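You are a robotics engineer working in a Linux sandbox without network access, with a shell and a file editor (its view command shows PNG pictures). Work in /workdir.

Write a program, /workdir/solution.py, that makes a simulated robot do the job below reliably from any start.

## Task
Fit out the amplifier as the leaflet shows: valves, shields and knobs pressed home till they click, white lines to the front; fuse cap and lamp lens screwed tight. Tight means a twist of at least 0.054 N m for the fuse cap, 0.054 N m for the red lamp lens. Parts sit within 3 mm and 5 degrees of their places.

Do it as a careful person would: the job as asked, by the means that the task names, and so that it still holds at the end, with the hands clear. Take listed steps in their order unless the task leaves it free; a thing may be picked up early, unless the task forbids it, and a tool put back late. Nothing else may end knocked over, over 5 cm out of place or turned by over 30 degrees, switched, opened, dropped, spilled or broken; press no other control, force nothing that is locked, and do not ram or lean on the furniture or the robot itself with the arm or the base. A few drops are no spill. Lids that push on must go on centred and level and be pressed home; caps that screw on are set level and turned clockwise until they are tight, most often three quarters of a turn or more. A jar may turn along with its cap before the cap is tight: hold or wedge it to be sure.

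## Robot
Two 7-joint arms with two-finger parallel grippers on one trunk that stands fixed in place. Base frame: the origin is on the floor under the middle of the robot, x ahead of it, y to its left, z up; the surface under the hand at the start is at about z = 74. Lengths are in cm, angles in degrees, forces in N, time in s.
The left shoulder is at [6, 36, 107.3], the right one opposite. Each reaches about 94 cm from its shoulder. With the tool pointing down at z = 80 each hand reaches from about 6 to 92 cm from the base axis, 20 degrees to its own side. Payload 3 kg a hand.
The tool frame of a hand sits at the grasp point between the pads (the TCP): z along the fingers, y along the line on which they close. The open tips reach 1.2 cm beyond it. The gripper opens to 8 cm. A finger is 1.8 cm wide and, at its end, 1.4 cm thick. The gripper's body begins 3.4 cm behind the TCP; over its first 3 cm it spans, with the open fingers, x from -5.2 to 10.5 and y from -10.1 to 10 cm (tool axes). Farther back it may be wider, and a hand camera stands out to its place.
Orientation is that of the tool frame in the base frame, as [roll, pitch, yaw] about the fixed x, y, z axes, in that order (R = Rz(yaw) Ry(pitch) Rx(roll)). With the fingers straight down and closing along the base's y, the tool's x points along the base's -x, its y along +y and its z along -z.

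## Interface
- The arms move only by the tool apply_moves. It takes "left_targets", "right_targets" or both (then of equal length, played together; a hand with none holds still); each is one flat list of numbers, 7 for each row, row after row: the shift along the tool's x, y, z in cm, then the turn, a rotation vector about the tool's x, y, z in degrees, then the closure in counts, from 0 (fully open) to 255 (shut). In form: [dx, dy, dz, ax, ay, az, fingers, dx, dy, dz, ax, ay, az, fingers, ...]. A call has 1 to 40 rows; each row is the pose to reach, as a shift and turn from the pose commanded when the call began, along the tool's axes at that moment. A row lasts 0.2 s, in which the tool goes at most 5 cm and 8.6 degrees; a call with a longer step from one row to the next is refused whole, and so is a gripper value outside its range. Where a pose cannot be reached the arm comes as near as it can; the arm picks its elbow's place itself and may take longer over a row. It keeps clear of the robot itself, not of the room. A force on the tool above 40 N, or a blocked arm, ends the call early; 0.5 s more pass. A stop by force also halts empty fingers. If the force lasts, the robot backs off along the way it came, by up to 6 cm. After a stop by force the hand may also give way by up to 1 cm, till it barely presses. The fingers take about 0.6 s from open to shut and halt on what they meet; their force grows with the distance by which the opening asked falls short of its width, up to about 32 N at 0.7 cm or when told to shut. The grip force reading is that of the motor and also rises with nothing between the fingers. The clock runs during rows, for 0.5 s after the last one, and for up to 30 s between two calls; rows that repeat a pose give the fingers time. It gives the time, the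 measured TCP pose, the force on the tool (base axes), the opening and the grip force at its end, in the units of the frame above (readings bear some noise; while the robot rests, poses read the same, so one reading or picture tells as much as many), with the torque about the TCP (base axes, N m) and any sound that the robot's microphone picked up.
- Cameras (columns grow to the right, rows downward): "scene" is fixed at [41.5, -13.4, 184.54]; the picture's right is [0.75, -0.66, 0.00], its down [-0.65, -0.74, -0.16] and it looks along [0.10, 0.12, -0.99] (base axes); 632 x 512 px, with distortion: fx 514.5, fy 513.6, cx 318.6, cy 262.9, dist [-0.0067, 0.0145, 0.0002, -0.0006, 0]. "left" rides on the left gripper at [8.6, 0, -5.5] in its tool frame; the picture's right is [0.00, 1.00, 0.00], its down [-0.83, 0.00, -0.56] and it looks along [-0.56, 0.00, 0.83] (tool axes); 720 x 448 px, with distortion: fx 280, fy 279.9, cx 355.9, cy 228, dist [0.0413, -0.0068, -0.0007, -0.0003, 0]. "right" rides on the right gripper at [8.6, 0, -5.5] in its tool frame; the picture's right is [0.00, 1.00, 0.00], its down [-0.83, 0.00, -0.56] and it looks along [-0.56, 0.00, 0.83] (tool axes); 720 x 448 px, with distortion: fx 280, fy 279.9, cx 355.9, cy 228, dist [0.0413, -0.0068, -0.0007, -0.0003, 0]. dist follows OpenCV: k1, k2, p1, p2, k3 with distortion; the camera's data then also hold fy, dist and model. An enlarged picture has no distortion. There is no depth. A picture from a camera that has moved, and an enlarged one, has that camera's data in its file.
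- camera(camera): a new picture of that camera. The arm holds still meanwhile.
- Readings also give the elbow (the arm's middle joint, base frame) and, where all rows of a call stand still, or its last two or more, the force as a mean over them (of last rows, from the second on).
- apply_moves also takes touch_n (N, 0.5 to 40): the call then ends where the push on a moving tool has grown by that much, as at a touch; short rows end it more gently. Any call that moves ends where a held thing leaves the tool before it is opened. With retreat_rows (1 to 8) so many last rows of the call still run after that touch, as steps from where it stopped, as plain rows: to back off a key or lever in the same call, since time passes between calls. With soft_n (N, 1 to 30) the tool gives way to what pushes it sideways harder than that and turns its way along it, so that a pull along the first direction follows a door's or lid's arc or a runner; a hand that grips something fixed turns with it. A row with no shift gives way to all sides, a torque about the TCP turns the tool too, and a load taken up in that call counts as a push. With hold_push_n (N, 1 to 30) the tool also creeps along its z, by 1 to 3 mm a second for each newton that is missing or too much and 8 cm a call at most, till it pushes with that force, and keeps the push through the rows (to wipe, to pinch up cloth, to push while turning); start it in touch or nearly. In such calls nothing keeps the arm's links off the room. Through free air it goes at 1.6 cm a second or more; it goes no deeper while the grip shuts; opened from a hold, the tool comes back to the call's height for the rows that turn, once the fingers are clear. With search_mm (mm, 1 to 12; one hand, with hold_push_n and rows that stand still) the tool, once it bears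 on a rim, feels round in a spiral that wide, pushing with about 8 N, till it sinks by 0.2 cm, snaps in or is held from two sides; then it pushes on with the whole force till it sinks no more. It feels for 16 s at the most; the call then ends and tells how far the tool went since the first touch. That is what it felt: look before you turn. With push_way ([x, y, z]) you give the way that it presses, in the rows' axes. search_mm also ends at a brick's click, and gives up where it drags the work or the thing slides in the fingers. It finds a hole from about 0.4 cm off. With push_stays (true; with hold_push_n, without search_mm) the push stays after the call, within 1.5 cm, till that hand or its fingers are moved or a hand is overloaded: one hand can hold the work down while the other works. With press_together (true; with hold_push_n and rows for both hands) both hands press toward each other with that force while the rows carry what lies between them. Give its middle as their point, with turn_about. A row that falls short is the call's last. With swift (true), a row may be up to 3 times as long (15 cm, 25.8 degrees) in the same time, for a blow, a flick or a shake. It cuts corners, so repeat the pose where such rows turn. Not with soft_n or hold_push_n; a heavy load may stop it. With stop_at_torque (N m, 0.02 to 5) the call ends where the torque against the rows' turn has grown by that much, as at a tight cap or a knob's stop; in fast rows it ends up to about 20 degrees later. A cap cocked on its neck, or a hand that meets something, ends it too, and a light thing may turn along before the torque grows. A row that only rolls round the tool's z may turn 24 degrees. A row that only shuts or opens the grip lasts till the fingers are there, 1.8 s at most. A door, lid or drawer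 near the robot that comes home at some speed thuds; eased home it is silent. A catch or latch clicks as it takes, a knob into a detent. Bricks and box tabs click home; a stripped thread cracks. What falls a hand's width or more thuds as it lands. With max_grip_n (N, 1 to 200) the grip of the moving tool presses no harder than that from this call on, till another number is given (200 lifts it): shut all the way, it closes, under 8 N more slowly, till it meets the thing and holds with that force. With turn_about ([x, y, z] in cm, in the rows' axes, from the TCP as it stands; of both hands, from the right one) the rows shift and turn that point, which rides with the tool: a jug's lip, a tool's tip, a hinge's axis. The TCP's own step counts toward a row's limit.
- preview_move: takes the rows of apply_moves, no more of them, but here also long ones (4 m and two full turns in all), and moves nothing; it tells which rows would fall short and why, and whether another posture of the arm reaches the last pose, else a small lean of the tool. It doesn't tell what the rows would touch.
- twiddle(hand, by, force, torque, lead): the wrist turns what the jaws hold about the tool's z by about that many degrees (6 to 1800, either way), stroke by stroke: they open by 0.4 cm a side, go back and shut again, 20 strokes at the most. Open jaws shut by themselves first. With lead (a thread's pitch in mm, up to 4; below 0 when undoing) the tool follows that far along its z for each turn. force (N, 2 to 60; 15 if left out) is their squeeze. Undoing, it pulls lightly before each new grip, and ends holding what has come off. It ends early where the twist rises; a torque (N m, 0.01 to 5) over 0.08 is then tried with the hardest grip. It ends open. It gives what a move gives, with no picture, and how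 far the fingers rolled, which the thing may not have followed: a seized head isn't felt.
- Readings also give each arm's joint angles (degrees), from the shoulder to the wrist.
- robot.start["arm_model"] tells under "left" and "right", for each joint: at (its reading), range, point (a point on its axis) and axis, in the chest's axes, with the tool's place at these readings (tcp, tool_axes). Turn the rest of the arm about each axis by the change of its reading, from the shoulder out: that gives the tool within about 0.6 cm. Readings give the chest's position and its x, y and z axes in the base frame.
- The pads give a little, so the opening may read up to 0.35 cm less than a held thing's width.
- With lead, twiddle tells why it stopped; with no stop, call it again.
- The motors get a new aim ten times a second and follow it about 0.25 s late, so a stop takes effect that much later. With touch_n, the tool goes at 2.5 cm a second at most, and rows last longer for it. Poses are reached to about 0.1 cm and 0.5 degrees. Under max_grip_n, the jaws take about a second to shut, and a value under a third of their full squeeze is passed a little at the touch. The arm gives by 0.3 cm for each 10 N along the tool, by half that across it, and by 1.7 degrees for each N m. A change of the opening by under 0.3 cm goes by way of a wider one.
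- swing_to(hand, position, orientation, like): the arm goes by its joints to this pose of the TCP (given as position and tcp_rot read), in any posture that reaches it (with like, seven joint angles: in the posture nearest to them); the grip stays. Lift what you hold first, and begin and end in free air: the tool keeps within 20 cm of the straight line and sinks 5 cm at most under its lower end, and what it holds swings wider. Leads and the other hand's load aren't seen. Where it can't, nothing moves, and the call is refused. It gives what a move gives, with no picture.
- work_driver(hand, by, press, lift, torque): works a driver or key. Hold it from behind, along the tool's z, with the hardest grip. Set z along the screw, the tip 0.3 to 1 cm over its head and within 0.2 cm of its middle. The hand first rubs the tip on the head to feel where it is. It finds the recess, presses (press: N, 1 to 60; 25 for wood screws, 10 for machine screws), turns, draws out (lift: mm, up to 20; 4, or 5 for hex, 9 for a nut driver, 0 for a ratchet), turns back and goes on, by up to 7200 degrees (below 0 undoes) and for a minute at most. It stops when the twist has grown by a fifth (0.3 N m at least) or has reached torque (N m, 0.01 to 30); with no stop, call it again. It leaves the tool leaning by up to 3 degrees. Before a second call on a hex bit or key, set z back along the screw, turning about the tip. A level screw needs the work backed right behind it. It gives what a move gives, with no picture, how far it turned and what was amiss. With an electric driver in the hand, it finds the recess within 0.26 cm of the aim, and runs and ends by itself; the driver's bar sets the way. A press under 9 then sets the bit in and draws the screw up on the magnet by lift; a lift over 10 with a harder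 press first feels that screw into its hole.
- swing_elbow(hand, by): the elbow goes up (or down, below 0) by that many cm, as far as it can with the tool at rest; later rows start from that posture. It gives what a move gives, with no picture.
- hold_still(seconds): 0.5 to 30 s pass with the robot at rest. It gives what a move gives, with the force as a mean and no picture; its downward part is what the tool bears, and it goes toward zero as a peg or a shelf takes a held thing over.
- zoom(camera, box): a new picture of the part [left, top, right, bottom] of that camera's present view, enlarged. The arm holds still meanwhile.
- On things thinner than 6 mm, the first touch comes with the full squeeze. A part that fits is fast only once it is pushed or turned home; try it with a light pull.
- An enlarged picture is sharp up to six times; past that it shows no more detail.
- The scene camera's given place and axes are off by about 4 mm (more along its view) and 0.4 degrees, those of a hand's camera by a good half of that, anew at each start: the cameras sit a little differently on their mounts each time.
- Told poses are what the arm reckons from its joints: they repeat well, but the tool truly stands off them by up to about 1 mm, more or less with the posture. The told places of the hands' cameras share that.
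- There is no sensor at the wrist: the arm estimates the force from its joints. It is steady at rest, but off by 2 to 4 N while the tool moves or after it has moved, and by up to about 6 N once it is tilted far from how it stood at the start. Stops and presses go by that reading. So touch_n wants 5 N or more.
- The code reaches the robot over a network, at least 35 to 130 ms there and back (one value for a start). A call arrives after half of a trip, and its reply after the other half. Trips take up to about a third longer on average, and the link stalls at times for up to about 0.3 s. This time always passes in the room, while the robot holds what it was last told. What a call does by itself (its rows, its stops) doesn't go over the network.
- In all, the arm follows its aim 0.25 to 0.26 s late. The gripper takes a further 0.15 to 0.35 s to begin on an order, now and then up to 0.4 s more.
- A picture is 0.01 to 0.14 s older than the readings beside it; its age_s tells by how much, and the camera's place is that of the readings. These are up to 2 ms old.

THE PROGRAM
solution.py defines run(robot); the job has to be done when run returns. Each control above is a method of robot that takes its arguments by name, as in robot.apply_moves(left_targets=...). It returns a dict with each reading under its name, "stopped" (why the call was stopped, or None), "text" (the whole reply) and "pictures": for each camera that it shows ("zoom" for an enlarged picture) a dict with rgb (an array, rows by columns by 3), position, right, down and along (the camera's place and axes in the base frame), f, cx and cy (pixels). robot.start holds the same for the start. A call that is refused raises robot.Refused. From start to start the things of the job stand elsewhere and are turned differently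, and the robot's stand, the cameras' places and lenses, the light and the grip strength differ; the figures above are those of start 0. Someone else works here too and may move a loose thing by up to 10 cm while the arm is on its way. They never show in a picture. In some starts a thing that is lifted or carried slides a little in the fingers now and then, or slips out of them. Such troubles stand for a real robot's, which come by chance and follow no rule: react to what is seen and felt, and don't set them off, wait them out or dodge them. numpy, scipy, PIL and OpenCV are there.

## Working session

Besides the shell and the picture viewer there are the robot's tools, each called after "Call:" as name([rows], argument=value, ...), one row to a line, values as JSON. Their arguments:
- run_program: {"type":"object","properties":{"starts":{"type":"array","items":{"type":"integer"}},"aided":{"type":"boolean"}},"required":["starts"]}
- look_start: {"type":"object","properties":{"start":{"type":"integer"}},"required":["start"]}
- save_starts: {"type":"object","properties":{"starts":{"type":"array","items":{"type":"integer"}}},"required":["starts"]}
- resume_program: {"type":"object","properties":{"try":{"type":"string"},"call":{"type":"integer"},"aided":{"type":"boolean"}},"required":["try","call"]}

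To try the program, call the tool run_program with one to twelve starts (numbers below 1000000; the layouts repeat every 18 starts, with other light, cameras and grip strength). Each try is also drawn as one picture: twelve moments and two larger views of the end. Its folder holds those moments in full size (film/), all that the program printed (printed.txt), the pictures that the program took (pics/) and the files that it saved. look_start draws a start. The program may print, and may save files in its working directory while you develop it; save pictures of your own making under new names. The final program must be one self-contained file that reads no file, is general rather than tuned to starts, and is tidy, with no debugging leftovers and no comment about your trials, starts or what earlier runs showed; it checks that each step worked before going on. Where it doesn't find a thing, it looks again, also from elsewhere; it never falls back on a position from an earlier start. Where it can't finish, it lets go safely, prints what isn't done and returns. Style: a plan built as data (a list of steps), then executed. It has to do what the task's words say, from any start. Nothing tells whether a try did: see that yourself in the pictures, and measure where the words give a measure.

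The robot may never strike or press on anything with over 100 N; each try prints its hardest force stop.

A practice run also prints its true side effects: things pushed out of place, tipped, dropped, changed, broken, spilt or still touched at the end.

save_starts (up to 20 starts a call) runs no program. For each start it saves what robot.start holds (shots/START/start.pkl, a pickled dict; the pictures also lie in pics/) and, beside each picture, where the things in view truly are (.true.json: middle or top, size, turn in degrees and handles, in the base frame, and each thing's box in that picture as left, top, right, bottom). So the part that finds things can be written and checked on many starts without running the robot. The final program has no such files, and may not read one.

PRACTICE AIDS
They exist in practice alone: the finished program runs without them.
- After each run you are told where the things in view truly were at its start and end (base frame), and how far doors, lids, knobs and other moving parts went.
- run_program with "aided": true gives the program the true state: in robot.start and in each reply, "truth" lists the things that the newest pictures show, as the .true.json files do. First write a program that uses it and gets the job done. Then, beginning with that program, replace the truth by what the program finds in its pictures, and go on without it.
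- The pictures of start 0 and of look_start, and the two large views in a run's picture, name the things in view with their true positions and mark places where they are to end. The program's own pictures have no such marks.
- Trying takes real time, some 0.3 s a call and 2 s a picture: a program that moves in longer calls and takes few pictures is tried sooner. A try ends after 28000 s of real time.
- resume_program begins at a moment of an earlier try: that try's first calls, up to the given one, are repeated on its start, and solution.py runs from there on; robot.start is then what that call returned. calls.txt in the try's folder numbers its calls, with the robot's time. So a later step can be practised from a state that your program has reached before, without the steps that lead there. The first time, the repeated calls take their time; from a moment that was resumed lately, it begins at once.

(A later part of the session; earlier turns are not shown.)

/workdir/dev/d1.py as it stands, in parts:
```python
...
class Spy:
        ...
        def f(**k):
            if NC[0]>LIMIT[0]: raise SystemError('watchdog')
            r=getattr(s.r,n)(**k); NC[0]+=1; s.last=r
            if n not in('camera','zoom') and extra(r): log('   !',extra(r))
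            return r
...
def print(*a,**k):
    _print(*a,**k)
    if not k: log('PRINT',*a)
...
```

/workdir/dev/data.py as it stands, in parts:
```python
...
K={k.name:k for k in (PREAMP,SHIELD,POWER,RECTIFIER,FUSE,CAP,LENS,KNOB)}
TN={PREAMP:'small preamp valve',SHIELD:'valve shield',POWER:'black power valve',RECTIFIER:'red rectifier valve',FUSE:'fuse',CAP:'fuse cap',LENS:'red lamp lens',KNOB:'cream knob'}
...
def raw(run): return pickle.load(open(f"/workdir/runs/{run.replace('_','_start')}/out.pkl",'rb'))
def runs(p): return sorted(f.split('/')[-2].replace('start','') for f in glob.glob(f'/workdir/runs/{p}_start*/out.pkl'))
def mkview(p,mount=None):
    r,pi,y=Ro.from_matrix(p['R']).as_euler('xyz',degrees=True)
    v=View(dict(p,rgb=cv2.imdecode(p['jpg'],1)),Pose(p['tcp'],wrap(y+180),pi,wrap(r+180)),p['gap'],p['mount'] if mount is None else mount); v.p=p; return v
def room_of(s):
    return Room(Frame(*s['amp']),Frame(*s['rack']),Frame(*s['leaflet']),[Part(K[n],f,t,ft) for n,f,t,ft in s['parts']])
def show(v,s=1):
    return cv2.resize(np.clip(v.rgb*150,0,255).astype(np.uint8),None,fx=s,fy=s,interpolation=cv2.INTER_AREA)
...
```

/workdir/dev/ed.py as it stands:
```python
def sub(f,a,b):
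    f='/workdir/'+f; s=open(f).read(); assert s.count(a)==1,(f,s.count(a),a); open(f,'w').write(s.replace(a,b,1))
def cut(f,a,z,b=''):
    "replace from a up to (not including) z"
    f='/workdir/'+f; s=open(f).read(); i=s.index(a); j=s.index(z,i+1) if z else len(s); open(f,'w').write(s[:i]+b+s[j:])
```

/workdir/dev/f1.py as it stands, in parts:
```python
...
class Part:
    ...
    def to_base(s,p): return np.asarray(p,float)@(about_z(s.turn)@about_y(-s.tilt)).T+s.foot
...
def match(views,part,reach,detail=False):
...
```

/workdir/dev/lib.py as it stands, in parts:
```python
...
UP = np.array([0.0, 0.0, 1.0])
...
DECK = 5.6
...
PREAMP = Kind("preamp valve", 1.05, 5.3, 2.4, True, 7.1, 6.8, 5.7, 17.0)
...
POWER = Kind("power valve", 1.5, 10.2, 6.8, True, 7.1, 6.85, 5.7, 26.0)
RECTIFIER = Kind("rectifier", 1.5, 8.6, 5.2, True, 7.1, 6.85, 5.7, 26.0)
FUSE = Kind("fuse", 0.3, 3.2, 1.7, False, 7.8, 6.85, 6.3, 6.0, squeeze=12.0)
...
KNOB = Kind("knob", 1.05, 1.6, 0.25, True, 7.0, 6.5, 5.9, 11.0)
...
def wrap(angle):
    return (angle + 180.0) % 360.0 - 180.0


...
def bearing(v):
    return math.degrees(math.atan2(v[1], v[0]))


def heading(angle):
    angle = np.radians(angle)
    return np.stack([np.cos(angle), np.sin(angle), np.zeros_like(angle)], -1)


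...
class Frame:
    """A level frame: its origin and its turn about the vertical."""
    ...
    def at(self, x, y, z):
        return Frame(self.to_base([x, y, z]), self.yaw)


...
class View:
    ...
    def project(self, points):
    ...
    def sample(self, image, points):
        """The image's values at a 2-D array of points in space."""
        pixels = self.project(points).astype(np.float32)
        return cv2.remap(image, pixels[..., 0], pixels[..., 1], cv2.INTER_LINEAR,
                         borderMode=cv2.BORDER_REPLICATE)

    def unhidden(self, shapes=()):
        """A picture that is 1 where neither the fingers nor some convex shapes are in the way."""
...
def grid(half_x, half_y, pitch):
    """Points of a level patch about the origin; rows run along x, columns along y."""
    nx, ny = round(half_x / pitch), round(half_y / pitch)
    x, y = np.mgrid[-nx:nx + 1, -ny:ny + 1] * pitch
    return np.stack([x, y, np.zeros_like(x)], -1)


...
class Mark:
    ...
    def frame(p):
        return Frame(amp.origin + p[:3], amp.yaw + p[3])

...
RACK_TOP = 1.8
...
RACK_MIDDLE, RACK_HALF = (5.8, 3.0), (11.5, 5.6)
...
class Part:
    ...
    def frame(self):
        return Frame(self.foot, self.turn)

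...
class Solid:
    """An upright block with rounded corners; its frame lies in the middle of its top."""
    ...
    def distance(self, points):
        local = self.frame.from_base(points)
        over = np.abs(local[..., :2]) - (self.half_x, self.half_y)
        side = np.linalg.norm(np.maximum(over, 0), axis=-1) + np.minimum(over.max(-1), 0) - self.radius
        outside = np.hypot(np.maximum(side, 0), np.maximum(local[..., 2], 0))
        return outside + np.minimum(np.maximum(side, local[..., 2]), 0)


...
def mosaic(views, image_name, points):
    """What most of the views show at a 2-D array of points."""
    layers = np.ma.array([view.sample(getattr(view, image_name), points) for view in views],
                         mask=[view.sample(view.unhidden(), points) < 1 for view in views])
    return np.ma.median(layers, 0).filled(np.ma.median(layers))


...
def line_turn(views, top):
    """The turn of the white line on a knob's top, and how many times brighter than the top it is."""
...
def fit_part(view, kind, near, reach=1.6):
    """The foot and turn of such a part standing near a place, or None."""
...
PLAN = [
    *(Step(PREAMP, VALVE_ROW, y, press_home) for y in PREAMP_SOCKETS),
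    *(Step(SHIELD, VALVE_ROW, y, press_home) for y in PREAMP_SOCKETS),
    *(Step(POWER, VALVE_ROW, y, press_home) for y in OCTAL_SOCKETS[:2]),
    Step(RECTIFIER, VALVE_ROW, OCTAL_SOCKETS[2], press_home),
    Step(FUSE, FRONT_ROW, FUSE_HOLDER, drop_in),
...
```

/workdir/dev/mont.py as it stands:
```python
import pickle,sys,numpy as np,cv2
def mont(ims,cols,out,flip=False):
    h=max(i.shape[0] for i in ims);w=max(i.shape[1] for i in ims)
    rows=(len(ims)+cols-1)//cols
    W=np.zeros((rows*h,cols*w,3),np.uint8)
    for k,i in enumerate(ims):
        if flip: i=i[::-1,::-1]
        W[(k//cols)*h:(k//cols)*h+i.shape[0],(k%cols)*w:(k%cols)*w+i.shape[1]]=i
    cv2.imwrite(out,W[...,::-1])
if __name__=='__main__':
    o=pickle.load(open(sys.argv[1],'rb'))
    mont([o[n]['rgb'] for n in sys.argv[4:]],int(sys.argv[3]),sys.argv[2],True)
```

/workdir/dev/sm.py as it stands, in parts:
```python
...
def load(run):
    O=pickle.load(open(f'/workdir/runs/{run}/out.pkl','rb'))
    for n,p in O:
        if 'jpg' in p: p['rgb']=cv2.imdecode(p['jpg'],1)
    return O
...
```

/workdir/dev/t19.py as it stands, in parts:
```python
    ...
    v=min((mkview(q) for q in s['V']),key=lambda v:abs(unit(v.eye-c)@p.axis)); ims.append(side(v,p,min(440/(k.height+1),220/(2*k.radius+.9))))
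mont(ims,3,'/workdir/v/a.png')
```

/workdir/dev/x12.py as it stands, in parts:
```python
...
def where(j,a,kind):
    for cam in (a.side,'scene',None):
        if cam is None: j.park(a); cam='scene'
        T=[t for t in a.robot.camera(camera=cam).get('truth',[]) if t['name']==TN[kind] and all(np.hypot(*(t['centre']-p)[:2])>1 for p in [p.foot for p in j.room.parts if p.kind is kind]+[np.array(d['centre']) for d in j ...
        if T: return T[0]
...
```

```bash
cd /workdir/dev && cat > t20.py <<'E'
from data import *
import lib,time
from mont import mont
from multiprocessing import Pool
cv2.setNumThreads(1)
MAP=grid(40,60,.15)+(64,-2,74)
def floor(room,pts):
    return np.max([np.where(s.distance(pts*(1,1,0)+UP*74)<0,s.frame.origin[2],74) for s in (Solid(room.amp.at(0,0,DECK),9.4,16.8,0),Solid(room.rack.at(*RACK_MIDDLE,RACK_TOP),*RACK_HALF,0))],0)
def changes(pairs,room,shapes,r):
    pts=MAP.copy(); pts[...,2]=floor(room,MAP)+r; L=[]
    for a,b in pairs:
        ca,cb=(cv2.GaussianBlur(v.sample(np.dstack([v.shade,3*v.red,3*v.yellow]),pts),(0,0),1) for v in(a,b)); ok=b.sample(b.unhidden(shapes),pts)==1
        d=cb-ca; d-=np.median(d[ok][::20],0); L.append(cv2.GaussianBlur(np.clip((np.linalg.norm(d,axis=-1)-.12)/.3,0,1)*ok,(0,0),.6*r/.15))
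    return np.sort(L,0)[-4:].mean(0),pts
def one(run):
    O=raw(run); st=[p for n,p in O if n=='state']; out=[]; ims=[]
    sv=[p for n,p in O if n.startswith('survey')]
    for b,s in enumerate(st[1:]):
        A=[p for n,p in O if n.startswith('again%d'%b)]
        ref=[min((q for q in sv if q['side']==p['side']),key=lambda q:np.abs(q['tcp']-p['tcp']).sum()+np.abs(q['R']-p['R']).sum()) for p in A]
        pairs=[tuple(mkview(q,s['mounts'][q['side']]) for q in pq) for pq in zip(ref,A)]
        r0,r1=room_of(st[b]),room_of(s); shapes=[p.shape for p in r0.parts if min(np.linalg.norm(p.foot-q.foot) for q in r1.parts)>.5]
        t=time.time(); M,pts=changes(pairs,r1,shapes,.9); im=np.dstack([(M*255).astype(np.uint8)]*3); T=[(k,np.array(t['centre'])) for k,t,g in s['D'] if t]; o=[]
        for _ in range(11):
            c=np.unravel_index(M.argmax(),M.shape); k,q=min(T,key=lambda t:np.linalg.norm(t[1]-pts[c])); d=np.linalg.norm((q-pts[c])[:2])
            if M[c]<.15: break
            o.append('%.2f%s'%(M[c],'%s/%.1f'%(k[:2]+k[-1],d) if d<K[k].height/2+2 else '?(%d,%d)'%tuple(pts[c][:2]))); M[np.linalg.norm((pts-pts[c])[...,:2],axis=-1)<5]=0
        out.append('%s %d n=%d/%d %s'%(run,b,len(T),len(s['D']),' '.join(o))); ims.append(cv2.resize(im[::-1,::-1],None,fx=.42,fy=.42,interpolation=cv2.INTER_AREA)); sv=A
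    return out,ims
with Pool(2) as P: R=P.map(one,['023_%d'%n for n in(1,7,12,14,16,17)],1)
for r in R: print(*r[0],sep='\n')
mont([i for r in R for i in r[1]],4,'/workdir/v/a.png')
E
export OMP_NUM_THREADS=1 OPENBLAS_NUM_THREADS=1; time timeout 550 python3 t20.py
```

```text
023_1 0 n=6/6 1.00poe/2.1 1.00poe/3.0 0.98fup/0.4 0.83shd/1.9 0.83pre/1.3 0.61knb/0.7 0.56shd/3.8 0.46fue/0.9 0.46?(79,-23) 0.45?(60,-21) 0.32?(66,30)
023_7 0 n=6/6 0.99pre/0.3 0.96poe/3.4 0.95fup/0.1 0.88knb/0.1 0.79shd/2.5 0.77poe/2.6 0.53shd/2.7 0.45?(73,-27) 0.44?(71,32) 0.40?(53,0) 0.39?(65,24)
023_7 1 n=5/6 0.99rer/1.6 0.99pre/0.2 0.97rer/3.6 0.95?(49,6) 0.92?(62,2) 0.91knb/1.3 0.90?(70,-3) 0.68shd/2.9 0.57?(61,-2) 0.55?(55,2) 0.41?(65,30)
023_12 0 n=6/6 1.00poe/1.9 0.99poe/3.3 0.97shd/3.2 0.97pre/1.2 0.96fup/0.1 0.91shd/2.4 0.73knb/0.3 0.69?(69,-15) 0.27fue/2.6 0.24?(65,-8) 0.21?(52,-1)
023_12 1 n=5/6 1.00rer/1.3 0.99pre/0.1 0.98rer/3.7 0.92shd/3.3 0.85knb/0.6 0.81knb/0.6 0.66shd/2.2 0.65?(44,9) 0.56?(89,-23) 0.32?(61,26) 0.24?(56,5)

023_16 0 n=6/6 1.00poe/3.4 0.98pre/0.4 0.98fup/0.3 0.81knb/0.5 0.81shd/3.8 0.74poe/1.9 0.71shd/2.4 0.40fue/0.6 0.33poe/6.8 0.29poe/5.2 0.26?(82,-35)
023_16 1 n=5/6 1.00rer/2.4 0.95shd/1.6 0.93?(61,-26) 0.91knb/1.3 0.87knb/1.1 0.76pre/2.4 0.51?(84,-22) 0.49rer/3.0 0.43?(62,35) 0.26?(77,31) 0.25rer/5.4
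023_17 0 n=5/5 0.99poe/3.2 0.98pre/0.3 0.96?(85,-41) 0.94knb/1.2 0.90shd/2.7 0.81?(72,-30) 0.80shd/2.6 0.77poe/1.9 0.37?(59,-1) 0.31fue/0.3 0.31?(68,35)
023_17 1 n=5/6 1.00rer/1.3 0.97shd/1.9 0.95?(69,-3) 0.87knb/1.0 0.81pre/0.7 0.78?(48,6) 0.77rer/4.5 0.60?(80,-23) 0.49shd/3.3 0.45knb/1.4 0.44?(60,34)
real	0m9.694s
user	0m13.778s
sys	0m2.716s
```

View /workdir/v/a.png

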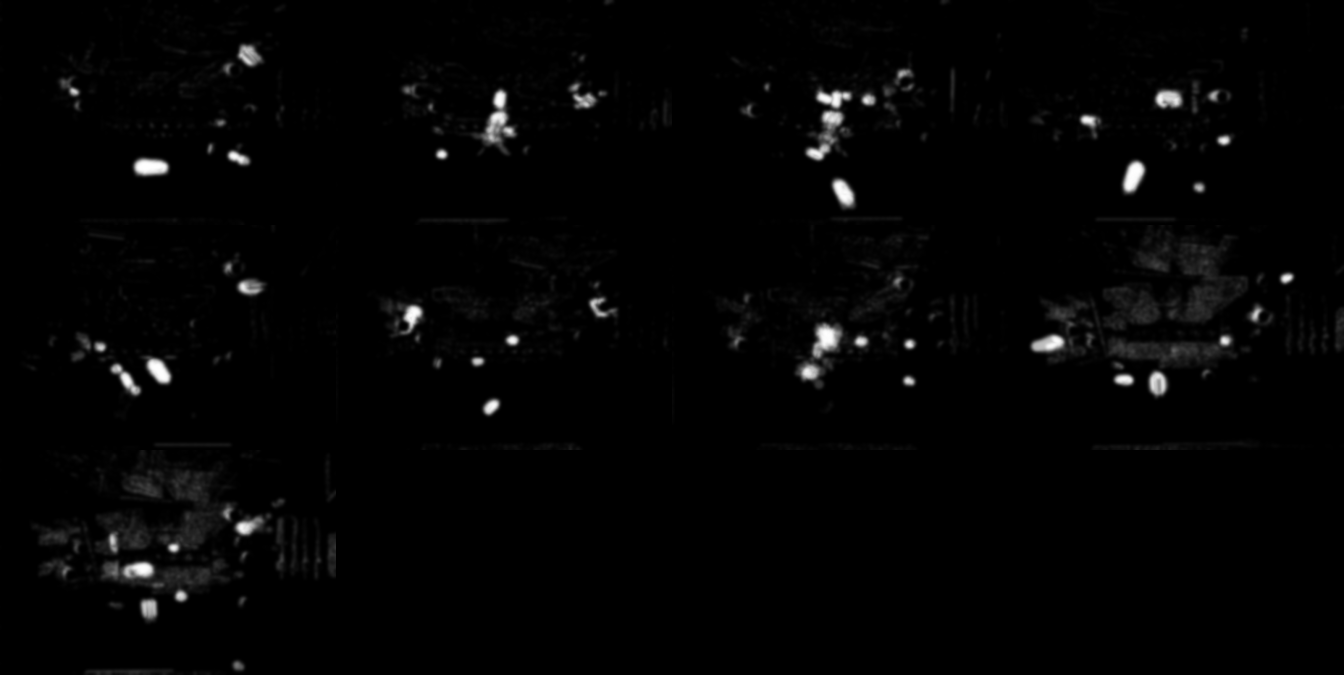

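```bash
cd /workdir/dev && cat > t21.py <<'E'
from data import *
from mont import mont
L=[]
for run in runs('023'):
    for n,p in raw(run):
        if n.startswith('line') and p['truth'] and p['amp']:
            k=[k for k in K.values() if k.name[:5]==n[5:10] or n.startswith('line knob') and k is KNOB][0]
            if not k.keyed or p['f']<400: continue
            v=mkview(p); amp=Frame(*p['amp']); f=min((amp.to_base([s.x,s.y,k.home]) for s in PLAN if s.kind is k),key=lambda f:np.linalg.norm(v.project(f+UP*(1.6 if k is KNOB else 3))-v.size/2))
            T=[t for t in p['truth'] if t['name']==TN[k] and np.hypot(*(t['centre']-f)[:2])<1.5]
            if T: L.append(dict(run=run,kind=k.name,p=p,foot=f,turn=wrap(T[0]['yaw']+90),t=T[0]))
pickle.dump(L,open('/workdir/survey/lines.pkl','wb'))
ims=[]
for l in L:
    if l['kind']=='knob': continue
    v=mkview(l['p']); d=bearing(v.eye-l['foot']); z,u=np.mgrid[6.5:0:-.025,-2.1:2.1:.025]
    im=np.clip(v.sample(v.rgb,l['foot']+z[...,None]*UP+u[...,None]*heading(d+90))*150,0,255).astype(np.uint8); cv2.putText(im,'%s %.0f'%(l['run'][4:],l['turn']),(2,12),0,.45,(0,255,0),1); ims.append(im)
print(len(L),len(ims)); mont(ims[:32],8,'/workdir/v/a.png')
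E
python3 t21.py
```

```text
32 25
```

View /workdir/v/a.png

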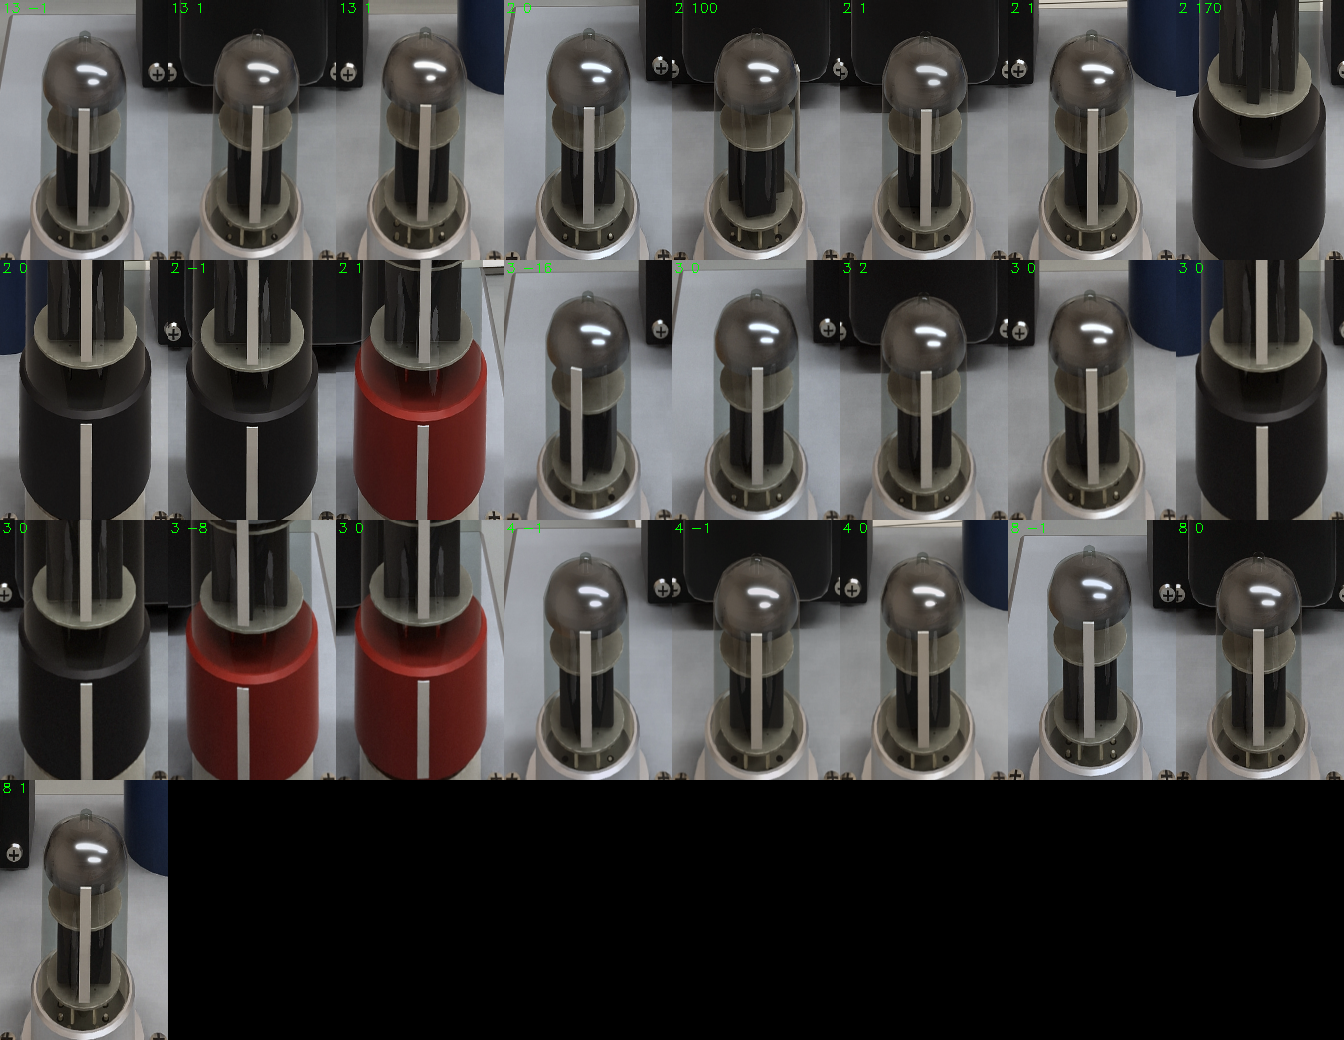

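```bash
cd /workdir/dev && cat > t22.py <<'E'
from data import *
from scipy.ndimage import gaussian_filter1d
STRIPS={PREAMP:(1.05,2.2,4.4),POWER:(1.65,1.7,3.4),RECTIFIER:(1.65,1.7,3.4)}
def strip_turn(view, part):
    radius, low, high = STRIPS[part.kind]
    facing = bearing(view.eye - part.foot)
    axis, across = part.foot + UP * np.linspace(low, high, 40)[:, None, None], heading(facing + 90)
    def band(points, width):
        slope = gaussian_filter1d(np.median(view.sample(view.shade, axis + points), 0), 3.0, order=1)
        steps = 7.5 * np.minimum(slope[:-width], -slope[width:]) + slope[:-width] - slope[width:]
        best = np.argmax(np.where(steps > steps.max() / 2, slope[:-width] - slope[width:], -1))
        return points[best + width // 2], steps.max()
    width=2*round(radius*100)
    slope = gaussian_filter1d(view.sample(view.shade, axis + across*np.arange(-width//2-30,width//2+31)[:,None]/100).mean(0), 3.0, order=1)
    sc=slope[width:]-slope[:-width]; u=(sc.argmax()-30)/100
    axis=axis+across*u
    p,c=band(heading(facing+np.degrees(np.arange(-1.1,1.1,.01/radius)))*(radius+.02),26)
    return wrap(bearing(p)+180),c,u,sc.max()*7.5
for l in pickle.load(open('/workdir/survey/lines.pkl','rb')):
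    v=mkview(l['p']); k=K[l['kind']]
    if k is KNOB: f=fit_part(v,k,l['foot'],.5); print(l['run'],'knob',l['turn'],f and round(f.yaw,1),np.round(line_turn([v],l['foot']+UP*1.6),1))
    else: print(l['run'],k.name[:4],l['turn'],np.round(strip_turn(v,Part(k,l['foot'])),2))
E
python3 t22.py | paste - -
```

```text
023_13 prea -1.0 [-1.03  1.58 -0.01  0.52]	023_13 prea 1.0 [21.37  1.25 -0.3   0.29]
023_13 prea 1.0 [0.58 1.24 0.06 0.4 ]	023_2 prea 0.0 [-0.46  1.79  0.    0.55]
023_2 prea 100.0 [45.88  0.13 -0.02  0.44]	023_2 prea 1.0 [-7.97  1.78  0.17  0.12]
023_2 prea 1.0 [ 0.58  1.52 -0.03  0.53]	023_2 powe 170.0 [-14.     0.01  -0.03   1.55]
023_2 powe 0.0 [-0.05  1.87  0.02  1.48]	023_2 powe -1.0 [-0.35  1.85 -0.01  1.39]
023_2 rect 1.0 [ 0.61  1.24 -0.01  1.11]	023_3 prea -16.0 [-16.04   1.33   0.     0.58]
023_3 prea 0.0 [0.35 1.35 0.   0.57]	023_3 prea 2.0 [1.25 1.78 0.   0.16]
023_3 prea 0.0 [ 0.83  1.55 -0.03  0.49]	023_3 powe 0.0 [-0.4   1.83  0.03  1.45]
023_3 powe 0.0 [0.23 1.8  0.   1.34]	023_3 rect -8.0 [-7.96  1.22  0.    1.15]
023_3 rect 0.0 [0.52 1.2  0.01 1.17]	023_3 knob 5.0 5.2 [4.  6.7]
023_3 knob 1.0 0.7 [0.2 6.6]	023_3 knob 1.0 0.7 [-1.8  5.9]
023_3 knob 0.0 -0.3 [-1.8  6.1]	023_3 knob 0.0 -0.3 [-3.   6.1]
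023_3 knob -9.0 -9.3 [-9.8  5.9]	023_3 knob 0.0 0.2 [-4.3  5.9]
023_4 prea -1.0 [-1.37  1.72 -0.05  0.56]	023_4 prea -1.0 [-9.21  1.71  0.16  0.15]
023_4 prea 0.0 [ 0.28  1.63 -0.04  0.52]	023_8 prea -1.0 [-0.23  1.32 -0.06  0.56]
023_8 prea 0.0 [-18.47   1.4    0.3    0.19]	023_8 prea 1.0 [0.78 1.55 0.01 0.48]
```

```bash
cd /workdir/dev && python3 - <<'E'
from ed import *
cut('dev/t22.py','STRIPS=','for l in','''STRIPS={PREAMP:(1.05,2.0,4.4),POWER:(1.65,1.7,3.4),RECTIFIER:(1.65,1.7,3.4)}
def strip_turn(view, part):
    radius, low, high = STRIPS[part.kind]
    facing = bearing(view.eye - part.foot)
    axis = part.foot + UP * np.linspace(low, high, 40)[:, None, None]

    def slopes(points):
        return gaussian_filter1d(view.sample(view.shade, axis + points), 2.5, order=1)

    across = heading(facing + 90) * np.arange(-220, 221)[:, None] / 100
    slope, rim = np.tanh(slopes(across) / 0.04), np.arange(round(78 * radius), round(100 * radius) + 6)
    middle = min(range(190, 251), key=lambda i: np.sum(slope[:, i - rim] * slope[:, i + rim]))
    angles = facing + np.degrees(np.arange(-1.15, 1.15, 0.01 / radius))
    slope = np.median(slopes(across[middle] + heading(angles) * (radius + 0.02)), 0)
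    rise, fall = slope[:-STRIP_WIDTH], -slope[STRIP_WIDTH:]
    best = np.argmax(np.maximum(rise,0) * fall)
    return wrap(angles[best + STRIP_WIDTH // 2] + 180),min(rise[best],fall[best]),middle-220
STRIP_WIDTH=26
''')
sub('dev/t22.py',"v=mkview(l['p']);","""p=dict(l['p'])
    if len(sys.argv)>1: im=cv2.GaussianBlur(cv2.imdecode(p['jpg'],1).astype(float),(0,0),2.5)/3.5; p['jpg']=cv2.imencode('.png',np.clip(im+np.random.normal(0,3,im.shape),0,255).astype(np.uint8))[1]
    v=mkview(p);""")
sub('dev/t22.py','from data import *','from data import *\nimport sys')
E
python3 t22.py | grep -v knob| paste - - -; python3 t22.py 1 | paste - - -
```

```text
023_13 prea -1.0 [-0.62  0.18 -2.  ]	023_13 prea 1.0 [-9.32  0.11 24.  ]	023_13 prea 1.0 [0.99 0.12 5.  ]
023_2 prea 0.0 [-0.05  0.18 -1.  ]	023_2 prea 100.0 [-45.93   0.     0.  ]	023_2 prea 1.0 [0.62 0.19 1.  ]
023_2 prea 1.0 [ 1.54  0.17 -4.  ]	023_2 powe 170.0 [-13.74   0.    -3.  ]	023_2 powe 0.0 [-0.14  0.24  2.  ]
023_2 powe -1.0 [-0.43  0.24 -1.  ]	023_2 rect 1.0 [0.53 0.15 0.  ]	023_3 prea -16.0 [-15.63   0.16  -1.  ]
023_3 prea 0.0 [0.22 0.16 0.  ]	023_3 prea 2.0 [ 2.21  0.18 -2.  ]	023_3 prea 0.0 [ 0.69  0.15 -3.  ]
023_3 powe 0.0 [-0.14  0.23  2.  ]	023_3 powe 0.0 [0.14 0.21 0.  ]	023_3 rect -8.0 [-7.7   0.15  0.  ]
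023_3 rect 0.0 [0.44 0.15 1.  ]	023_4 prea -1.0 [-0.96  0.17 -5.  ]	023_4 prea -1.0 [-0.61  0.16  0.  ]
023_4 prea 0.0 [ 0.15  0.18 -4.  ]	023_8 prea -1.0 [-0.37  0.16 -6.  ]	023_8 prea 0.0 [ 0.5   0.16 -5.  ]
023_8 prea 1.0 [1.19 0.16 0.  ]		
023_13 prea -1.0 [-1.16  0.09 -2.  ]	023_13 prea 1.0 [-9.32  0.08 24.  ]	023_13 prea 1.0 [1.53 0.09 5.  ]
023_2 prea 0.0 [-0.6  0.1  0. ]	023_2 prea 100.0 [46.29  0.01  1.  ]	023_2 prea 1.0 [0.62 0.11 1.  ]
023_2 prea 1.0 [ 0.45  0.09 -3.  ]	023_2 powe 170.0 [-9.23  0.   -3.  ]	023_2 powe 0.0 [-0.14  0.14  2.  ]
023_2 powe -1.0 [-0.43  0.15 -1.  ]	023_2 rect 1.0 [0.53 0.09 0.  ]	023_3 prea -16.0 [-15.63   0.1   -1.  ]
023_3 prea 0.0 [ 0.76  0.1  -1.  ]	023_3 prea 2.0 [ 2.21  0.1  -2.  ]	023_3 prea 0.0 [ 0.69  0.1  -3.  ]
023_3 powe 0.0 [-0.14  0.14  2.  ]	023_3 powe 0.0 [0.49 0.13 0.  ]	023_3 rect -8.0 [-7.7   0.09  0.  ]
023_3 rect 0.0 [0.44 0.1  1.  ]	023_3 knob 5.0 5.5 [3.7 7.2]	023_3 knob 1.0 1.0 [0.2 6.8]
023_3 knob 1.0 0.7 [-1.8  6.2]	023_3 knob 0.0 -0.8 [-1.5  6.3]	023_3 knob 0.0 -0.3 [-2.8  6.3]
023_3 knob -9.0 -9.3 [-10.    6.1]	023_3 knob 0.0 0.2 [-4.   6.1]	023_4 prea -1.0 [-0.96  0.1  -5.  ]
023_4 prea -1.0 [-1.16  0.09  0.  ]	023_4 prea 0.0 [ 0.15  0.1  -4.  ]	023_8 prea -1.0 [-0.37  0.1  -6.  ]
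023_8 prea 0.0 [ 1.04  0.1  -5.  ]	023_8 prea 1.0 [0.65 0.11 1.  ]	
```

```bash
cd /workdir/dev && python3 - <<'E'
from ed import *
cut('dev/t22.py','STRIPS=','for l in','''STRIPS={PREAMP:(1.05,3.2,1.2),POWER:(1.65,2.55,0.9),RECTIFIER:(1.65,2.55,0.9)}
def strip_turn(view, part):
    radius, height, half = STRIPS[part.kind]
    facing, middle = bearing(view.eye - part.foot), part.foot + UP * height
    across = heading(facing + 90)

    def slopes(shift, slant, length, points):
        axis = middle + shift * across + (UP + slant * across) * np.linspace(-length, length, 60)[:, None, None]
        return gaussian_filter1d(view.sample(view.shade, axis + points), 2.5, order=1, mode="nearest")

    def symmetry(guess):
        rim = across * np.arange(0.7 * radius, radius + 0.08, 0.01)[:, None]
        return np.prod([np.tanh(slopes(*guess, LL * half, side * rim) / SO) for side in (-1, 1)], 0).sum()

    G=sorted(itertools.product(np.arange(-0.3, 0.3, 0.01), np.arange(-0.04, 0.045, 0.01)), key=symmetry); axis=G[-1]
    angles = facing + np.degrees(np.arange(-1.15, 1.15, 0.01 / radius))
    slope = np.median(slopes(*axis, half, heading(angles) * (radius + 0.02)), 0)
    rise, fall = slope[:-STRIP_WIDTH], -slope[STRIP_WIDTH:]
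    best = np.argmax(np.maximum(rise,0) * fall)
    return wrap(angles[best + STRIP_WIDTH // 2] + 180),min(rise[best],fall[best]),*axis,symmetry([g for g in G if abs(g[0]-axis[0])>.1][-1])/symmetry(axis)
STRIP_WIDTH=26; LL=2; SO=.025
import itertools
''')
E
python3 t22.py | grep -v knob| cut -c5- | paste - - -; python3 t22.py 1 | grep prea | cut -c5- | paste - - -
```

```text
13 prea -1.0 [-0.62  0.18 -0.02  0.01  0.51]	13 prea 1.0 [0.5  0.16 0.07 0.03 0.56]	13 prea 1.0 [1.53 0.15 0.04 0.01 0.67]
2 prea 0.0 [-0.05  0.2   0.    0.01  0.46]	2 prea 100.0 [-46.48   0.     0.     0.01   0.48]	2 prea 1.0 [0.62 0.19 0.01 0.   0.57]
2 prea 1.0 [ 1.54  0.16 -0.04  0.    0.54]	2 powe 170.0 [-13.4    0.    -0.03   0.     0.41]	2 powe 0.0 [-0.14  0.24  0.02  0.    0.41]
2 powe -1.0 [-0.09  0.24 -0.02  0.01  0.44]	2 rect 1.0 [ 0.53  0.15 -0.01  0.02  0.41]	3 prea -16.0 [-15.63   0.16  -0.01  -0.01   0.5 ]
3 prea 0.0 [0.22 0.15 0.   0.   0.46]	3 prea 2.0 [ 1.66  0.19 -0.01  0.    0.6 ]	3 prea 0.0 [ 0.69  0.15 -0.03 -0.02  0.66]
3 powe 0.0 [-0.14  0.23  0.02  0.    0.42]	3 powe 0.0 [ 0.49  0.22 -0.01  0.    0.42]	3 rect -8.0 [-7.35  0.15 -0.01 -0.01  0.52]
3 rect 0.0 [0.44 0.15 0.01 0.01 0.5 ]	4 prea -1.0 [-0.96  0.18 -0.05 -0.01  0.48]	4 prea -1.0 [-0.61  0.17  0.    0.    0.59]
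4 prea 0.0 [ 0.69  0.17 -0.05 -0.01  0.49]	8 prea -1.0 [-0.37  0.16 -0.06 -0.01  0.43]	8 prea 0.0 [ 0.5   0.16 -0.05  0.    0.53]
8 prea 1.0 [ 1.74  0.18 -0.01  0.01  0.58]		
13 prea -1.0 [-0.62  0.1  -0.02  0.01  0.61]	13 prea 1.0 [0.5  0.09 0.07 0.02 0.69]	13 prea 1.0 [0.99 0.08 0.04 0.01 0.77]
2 prea 0.0 [-0.05  0.11  0.    0.01  0.48]	2 prea 100.0 [45.74  0.01  0.01  0.01  0.51]	2 prea 1.0 [0.62 0.1  0.01 0.   0.64]
2 prea 1.0 [ 0.99  0.09 -0.04  0.    0.62]	3 prea -16.0 [-15.63   0.08   0.     0.     0.53]	3 prea 0.0 [0.22 0.09 0.   0.   0.46]
3 prea 2.0 [ 1.66  0.1  -0.01  0.    0.64]	3 prea 0.0 [ 0.69  0.1  -0.03 -0.03  0.76]	4 prea -1.0 [-0.96  0.11 -0.05 -0.01  0.59]
4 prea -1.0 [-0.61  0.1   0.    0.    0.72]	4 prea 0.0 [ 0.69  0.1  -0.05 -0.01  0.62]	8 prea -1.0 [-0.37  0.1  -0.06 -0.01  0.49]
8 prea 0.0 [ 0.5   0.1  -0.04  0.    0.67]	8 prea 1.0 [1.19 0.11 0.   0.01 0.6 ]	
```

```bash
cd /workdir/dev && cat > t23.py <<'E'
from data import *
from multiprocessing import Pool
cv2.setNumThreads(1)
def spot_wall(views, amp):
    points = amp.at(0, 58, 0).to_base(grid(28.0, 25.0, 0.5))
    warmth = np.percentile(mosaic(views, "red", points) + mosaic(views, "yellow", points), 30, axis=0)
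    step = np.convolve(np.minimum(warmth-np.median(warmth[:25]),.03), np.repeat([1, -1], 10) / 10, "valid")
    return points[56, step.argmax() + 10], step.max()
def one(run):
    O=raw(run); st=[p for n,p in O if n=='state']; P=[p for n,p in O[:26] if 'jpg' in p and p['side']=='left' and p['tcp'][2]>102 and p['f']<300][:5]
    q=[p for n,p in O if 'jpg' in p and p['side']=='left' and p['amp']]
    if not q: return ''
    amp=Frame(*q[0]['amp']); w,s=spot_wall([mkview(p,q[0]['mount']) for p in P],amp); return '%s %.0f:%.1f/%.3f'%(run,amp.origin[1],w[1]-amp.origin[1],s)
with Pool(2) as P: print(*P.map(one,runs('022')+runs('023'),1),sep=' | ')
E
python3 t23.py
cat > t24.py <<'E'
from f1 import *
from multiprocessing import Pool
cv2.setNumThreads(1)
def one(run):
    out=[]
    for n,p in raw(run):
        if not n.startswith('pre ') or not p.get('truth'): continue
        for k in (PREAMP,POWER,RECTIFIER,FUSE):
            if k.name[:4]!=n[4:8]: continue
            T=[t for t in p['truth'] if t['name']==TN[k] and np.hypot(*(t['centre']-p['tcp'])[:2])<.6 and t['tilt']<8]
            if not T or p['gap']<2*k.radius+.5 or T[0]['centre'][2]>80: continue
            v=mkview(p); z={PREAMP:1.1,FUSE:.3}.get(k,.4); q=Part(k,np.r_[p['tcp'][:2],74+z]); s,r=match([v],q,.8); s2,_=match([v],replace(q,foot=q.foot+heading(v.hand.yaw+90)*(k.radius+1)),.8)
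            out.append((k.name,s,s2,*(r.foot-T[0]['centre'])[:2],*(q.foot-T[0]['centre'])[:2]))
    return out
with Pool(2) as P: R=sum(P.map(one,runs('023'),1),[])
for k in (PREAMP,POWER,RECTIFIER,FUSE):
    A=np.array([r[1:] for r in R if r[0]==k.name]); print(k.name,len(A),'score',np.percentile(A[:,0],[0,20,50,100]),'off',np.percentile(A[:,1],[50,100]),'err',np.percentile(np.hypot(A[:,2],A[:,3]),[50,90,100]),'prior',np.percentile(np.hypot(A[:,4],A[:,5]),[50,90,100]))
E
python3 t24.py
```

```text
022_0 -1:59.5/0.026 | 022_10 4:59.5/0.025 | 022_11 -1:59.5/0.026 | 022_13 -6:59.5/0.024 | 022_2 4:59.5/0.026 | 022_3 4:59.5/0.025 | 022_4 -6:59.5/0.024 | 022_5 4:59.5/0.027 | 022_6 -1:59.5/0.028 | 022_7 -1:59.5/0.026 | 022_9 9:59.5/0.028 | 023_1 -1:59.5/0.026 | 023_12 9:59.5/0.025 | 023_13 -6:60.0/0.024 | 023_14 -1:59.5/0.026 | 023_16 -1:59.5/0.027 | 023_17 -1:59.5/0.027 | 023_2 4:59.5/0.026 | 023_3 4:59.5/0.026 | 023_4 -6:59.5/0.026 | 023_7 -1:59.5/0.026 | 023_8 9:59.5/0.026
preamp valve 24 score [0.36 0.49 0.53 0.62] off [0.02 0.11] err [0.14 0.21 0.26] prior [0.13 0.21 0.28]
power valve 11 score [0.46 0.47 0.49 0.68] off [0.02 0.08] err [0.12 0.17 0.21] prior [0.16 0.25 0.29]
rectifier 6 score [0.56 0.57 0.59 0.66] off [0.05 0.15] err [0.12 0.15 0.15] prior [0.15 0.28 0.36]
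fuse 8 score [0.18 0.25 0.3  0.38] off [0.14 0.17] err [0.67 0.94 0.97] prior [0.18 0.23 0.25]
```

```bash
cd /workdir/dev && python3 - <<'E'
from data import *
from mont import mont
ims=[]
for run in runs('023'):
    for n,p in raw(run):
        if 'lamp' in n and len(ims)<8:
            v=mkview(p); r=cv2.GaussianBlur(v.red,(0,0),12); i,j=np.unravel_index(r.argmax(),r.shape); im=cv2.copyMakeBorder(show(v),110,110,110,110,0)[i:i+220,j:j+220].copy(); cv2.putText(im,run[4:]+n[:6],(2,12),0,.45,(0,255,0),1); ims.append(im); print(n,[round(float(cv2.GaussianBlur(a,(0,0),12)[i,j]),2) for a in (v.shade,v.red,v.yellow)],end=';')
mont(ims,4,'/workdir/v/a.png')
E
```

```text
pre lamp  395 [-0.65, 0.43, 0.01];pre lamp  402 [-0.75, 0.43, 0.01];pre lamp  384 [-0.78, 0.56, 0.01];pre lamp  809 [-0.8, 0.43, 0.01];hover lamp  832 [-0.99, 0.31, 0.01];pre lamp  730 [-0.64, 0.47, 0.01];hover lamp  754 [-0.78, 0.49, 0.01];pre lamp  422 [-0.77, 0.46, 0.01];
```

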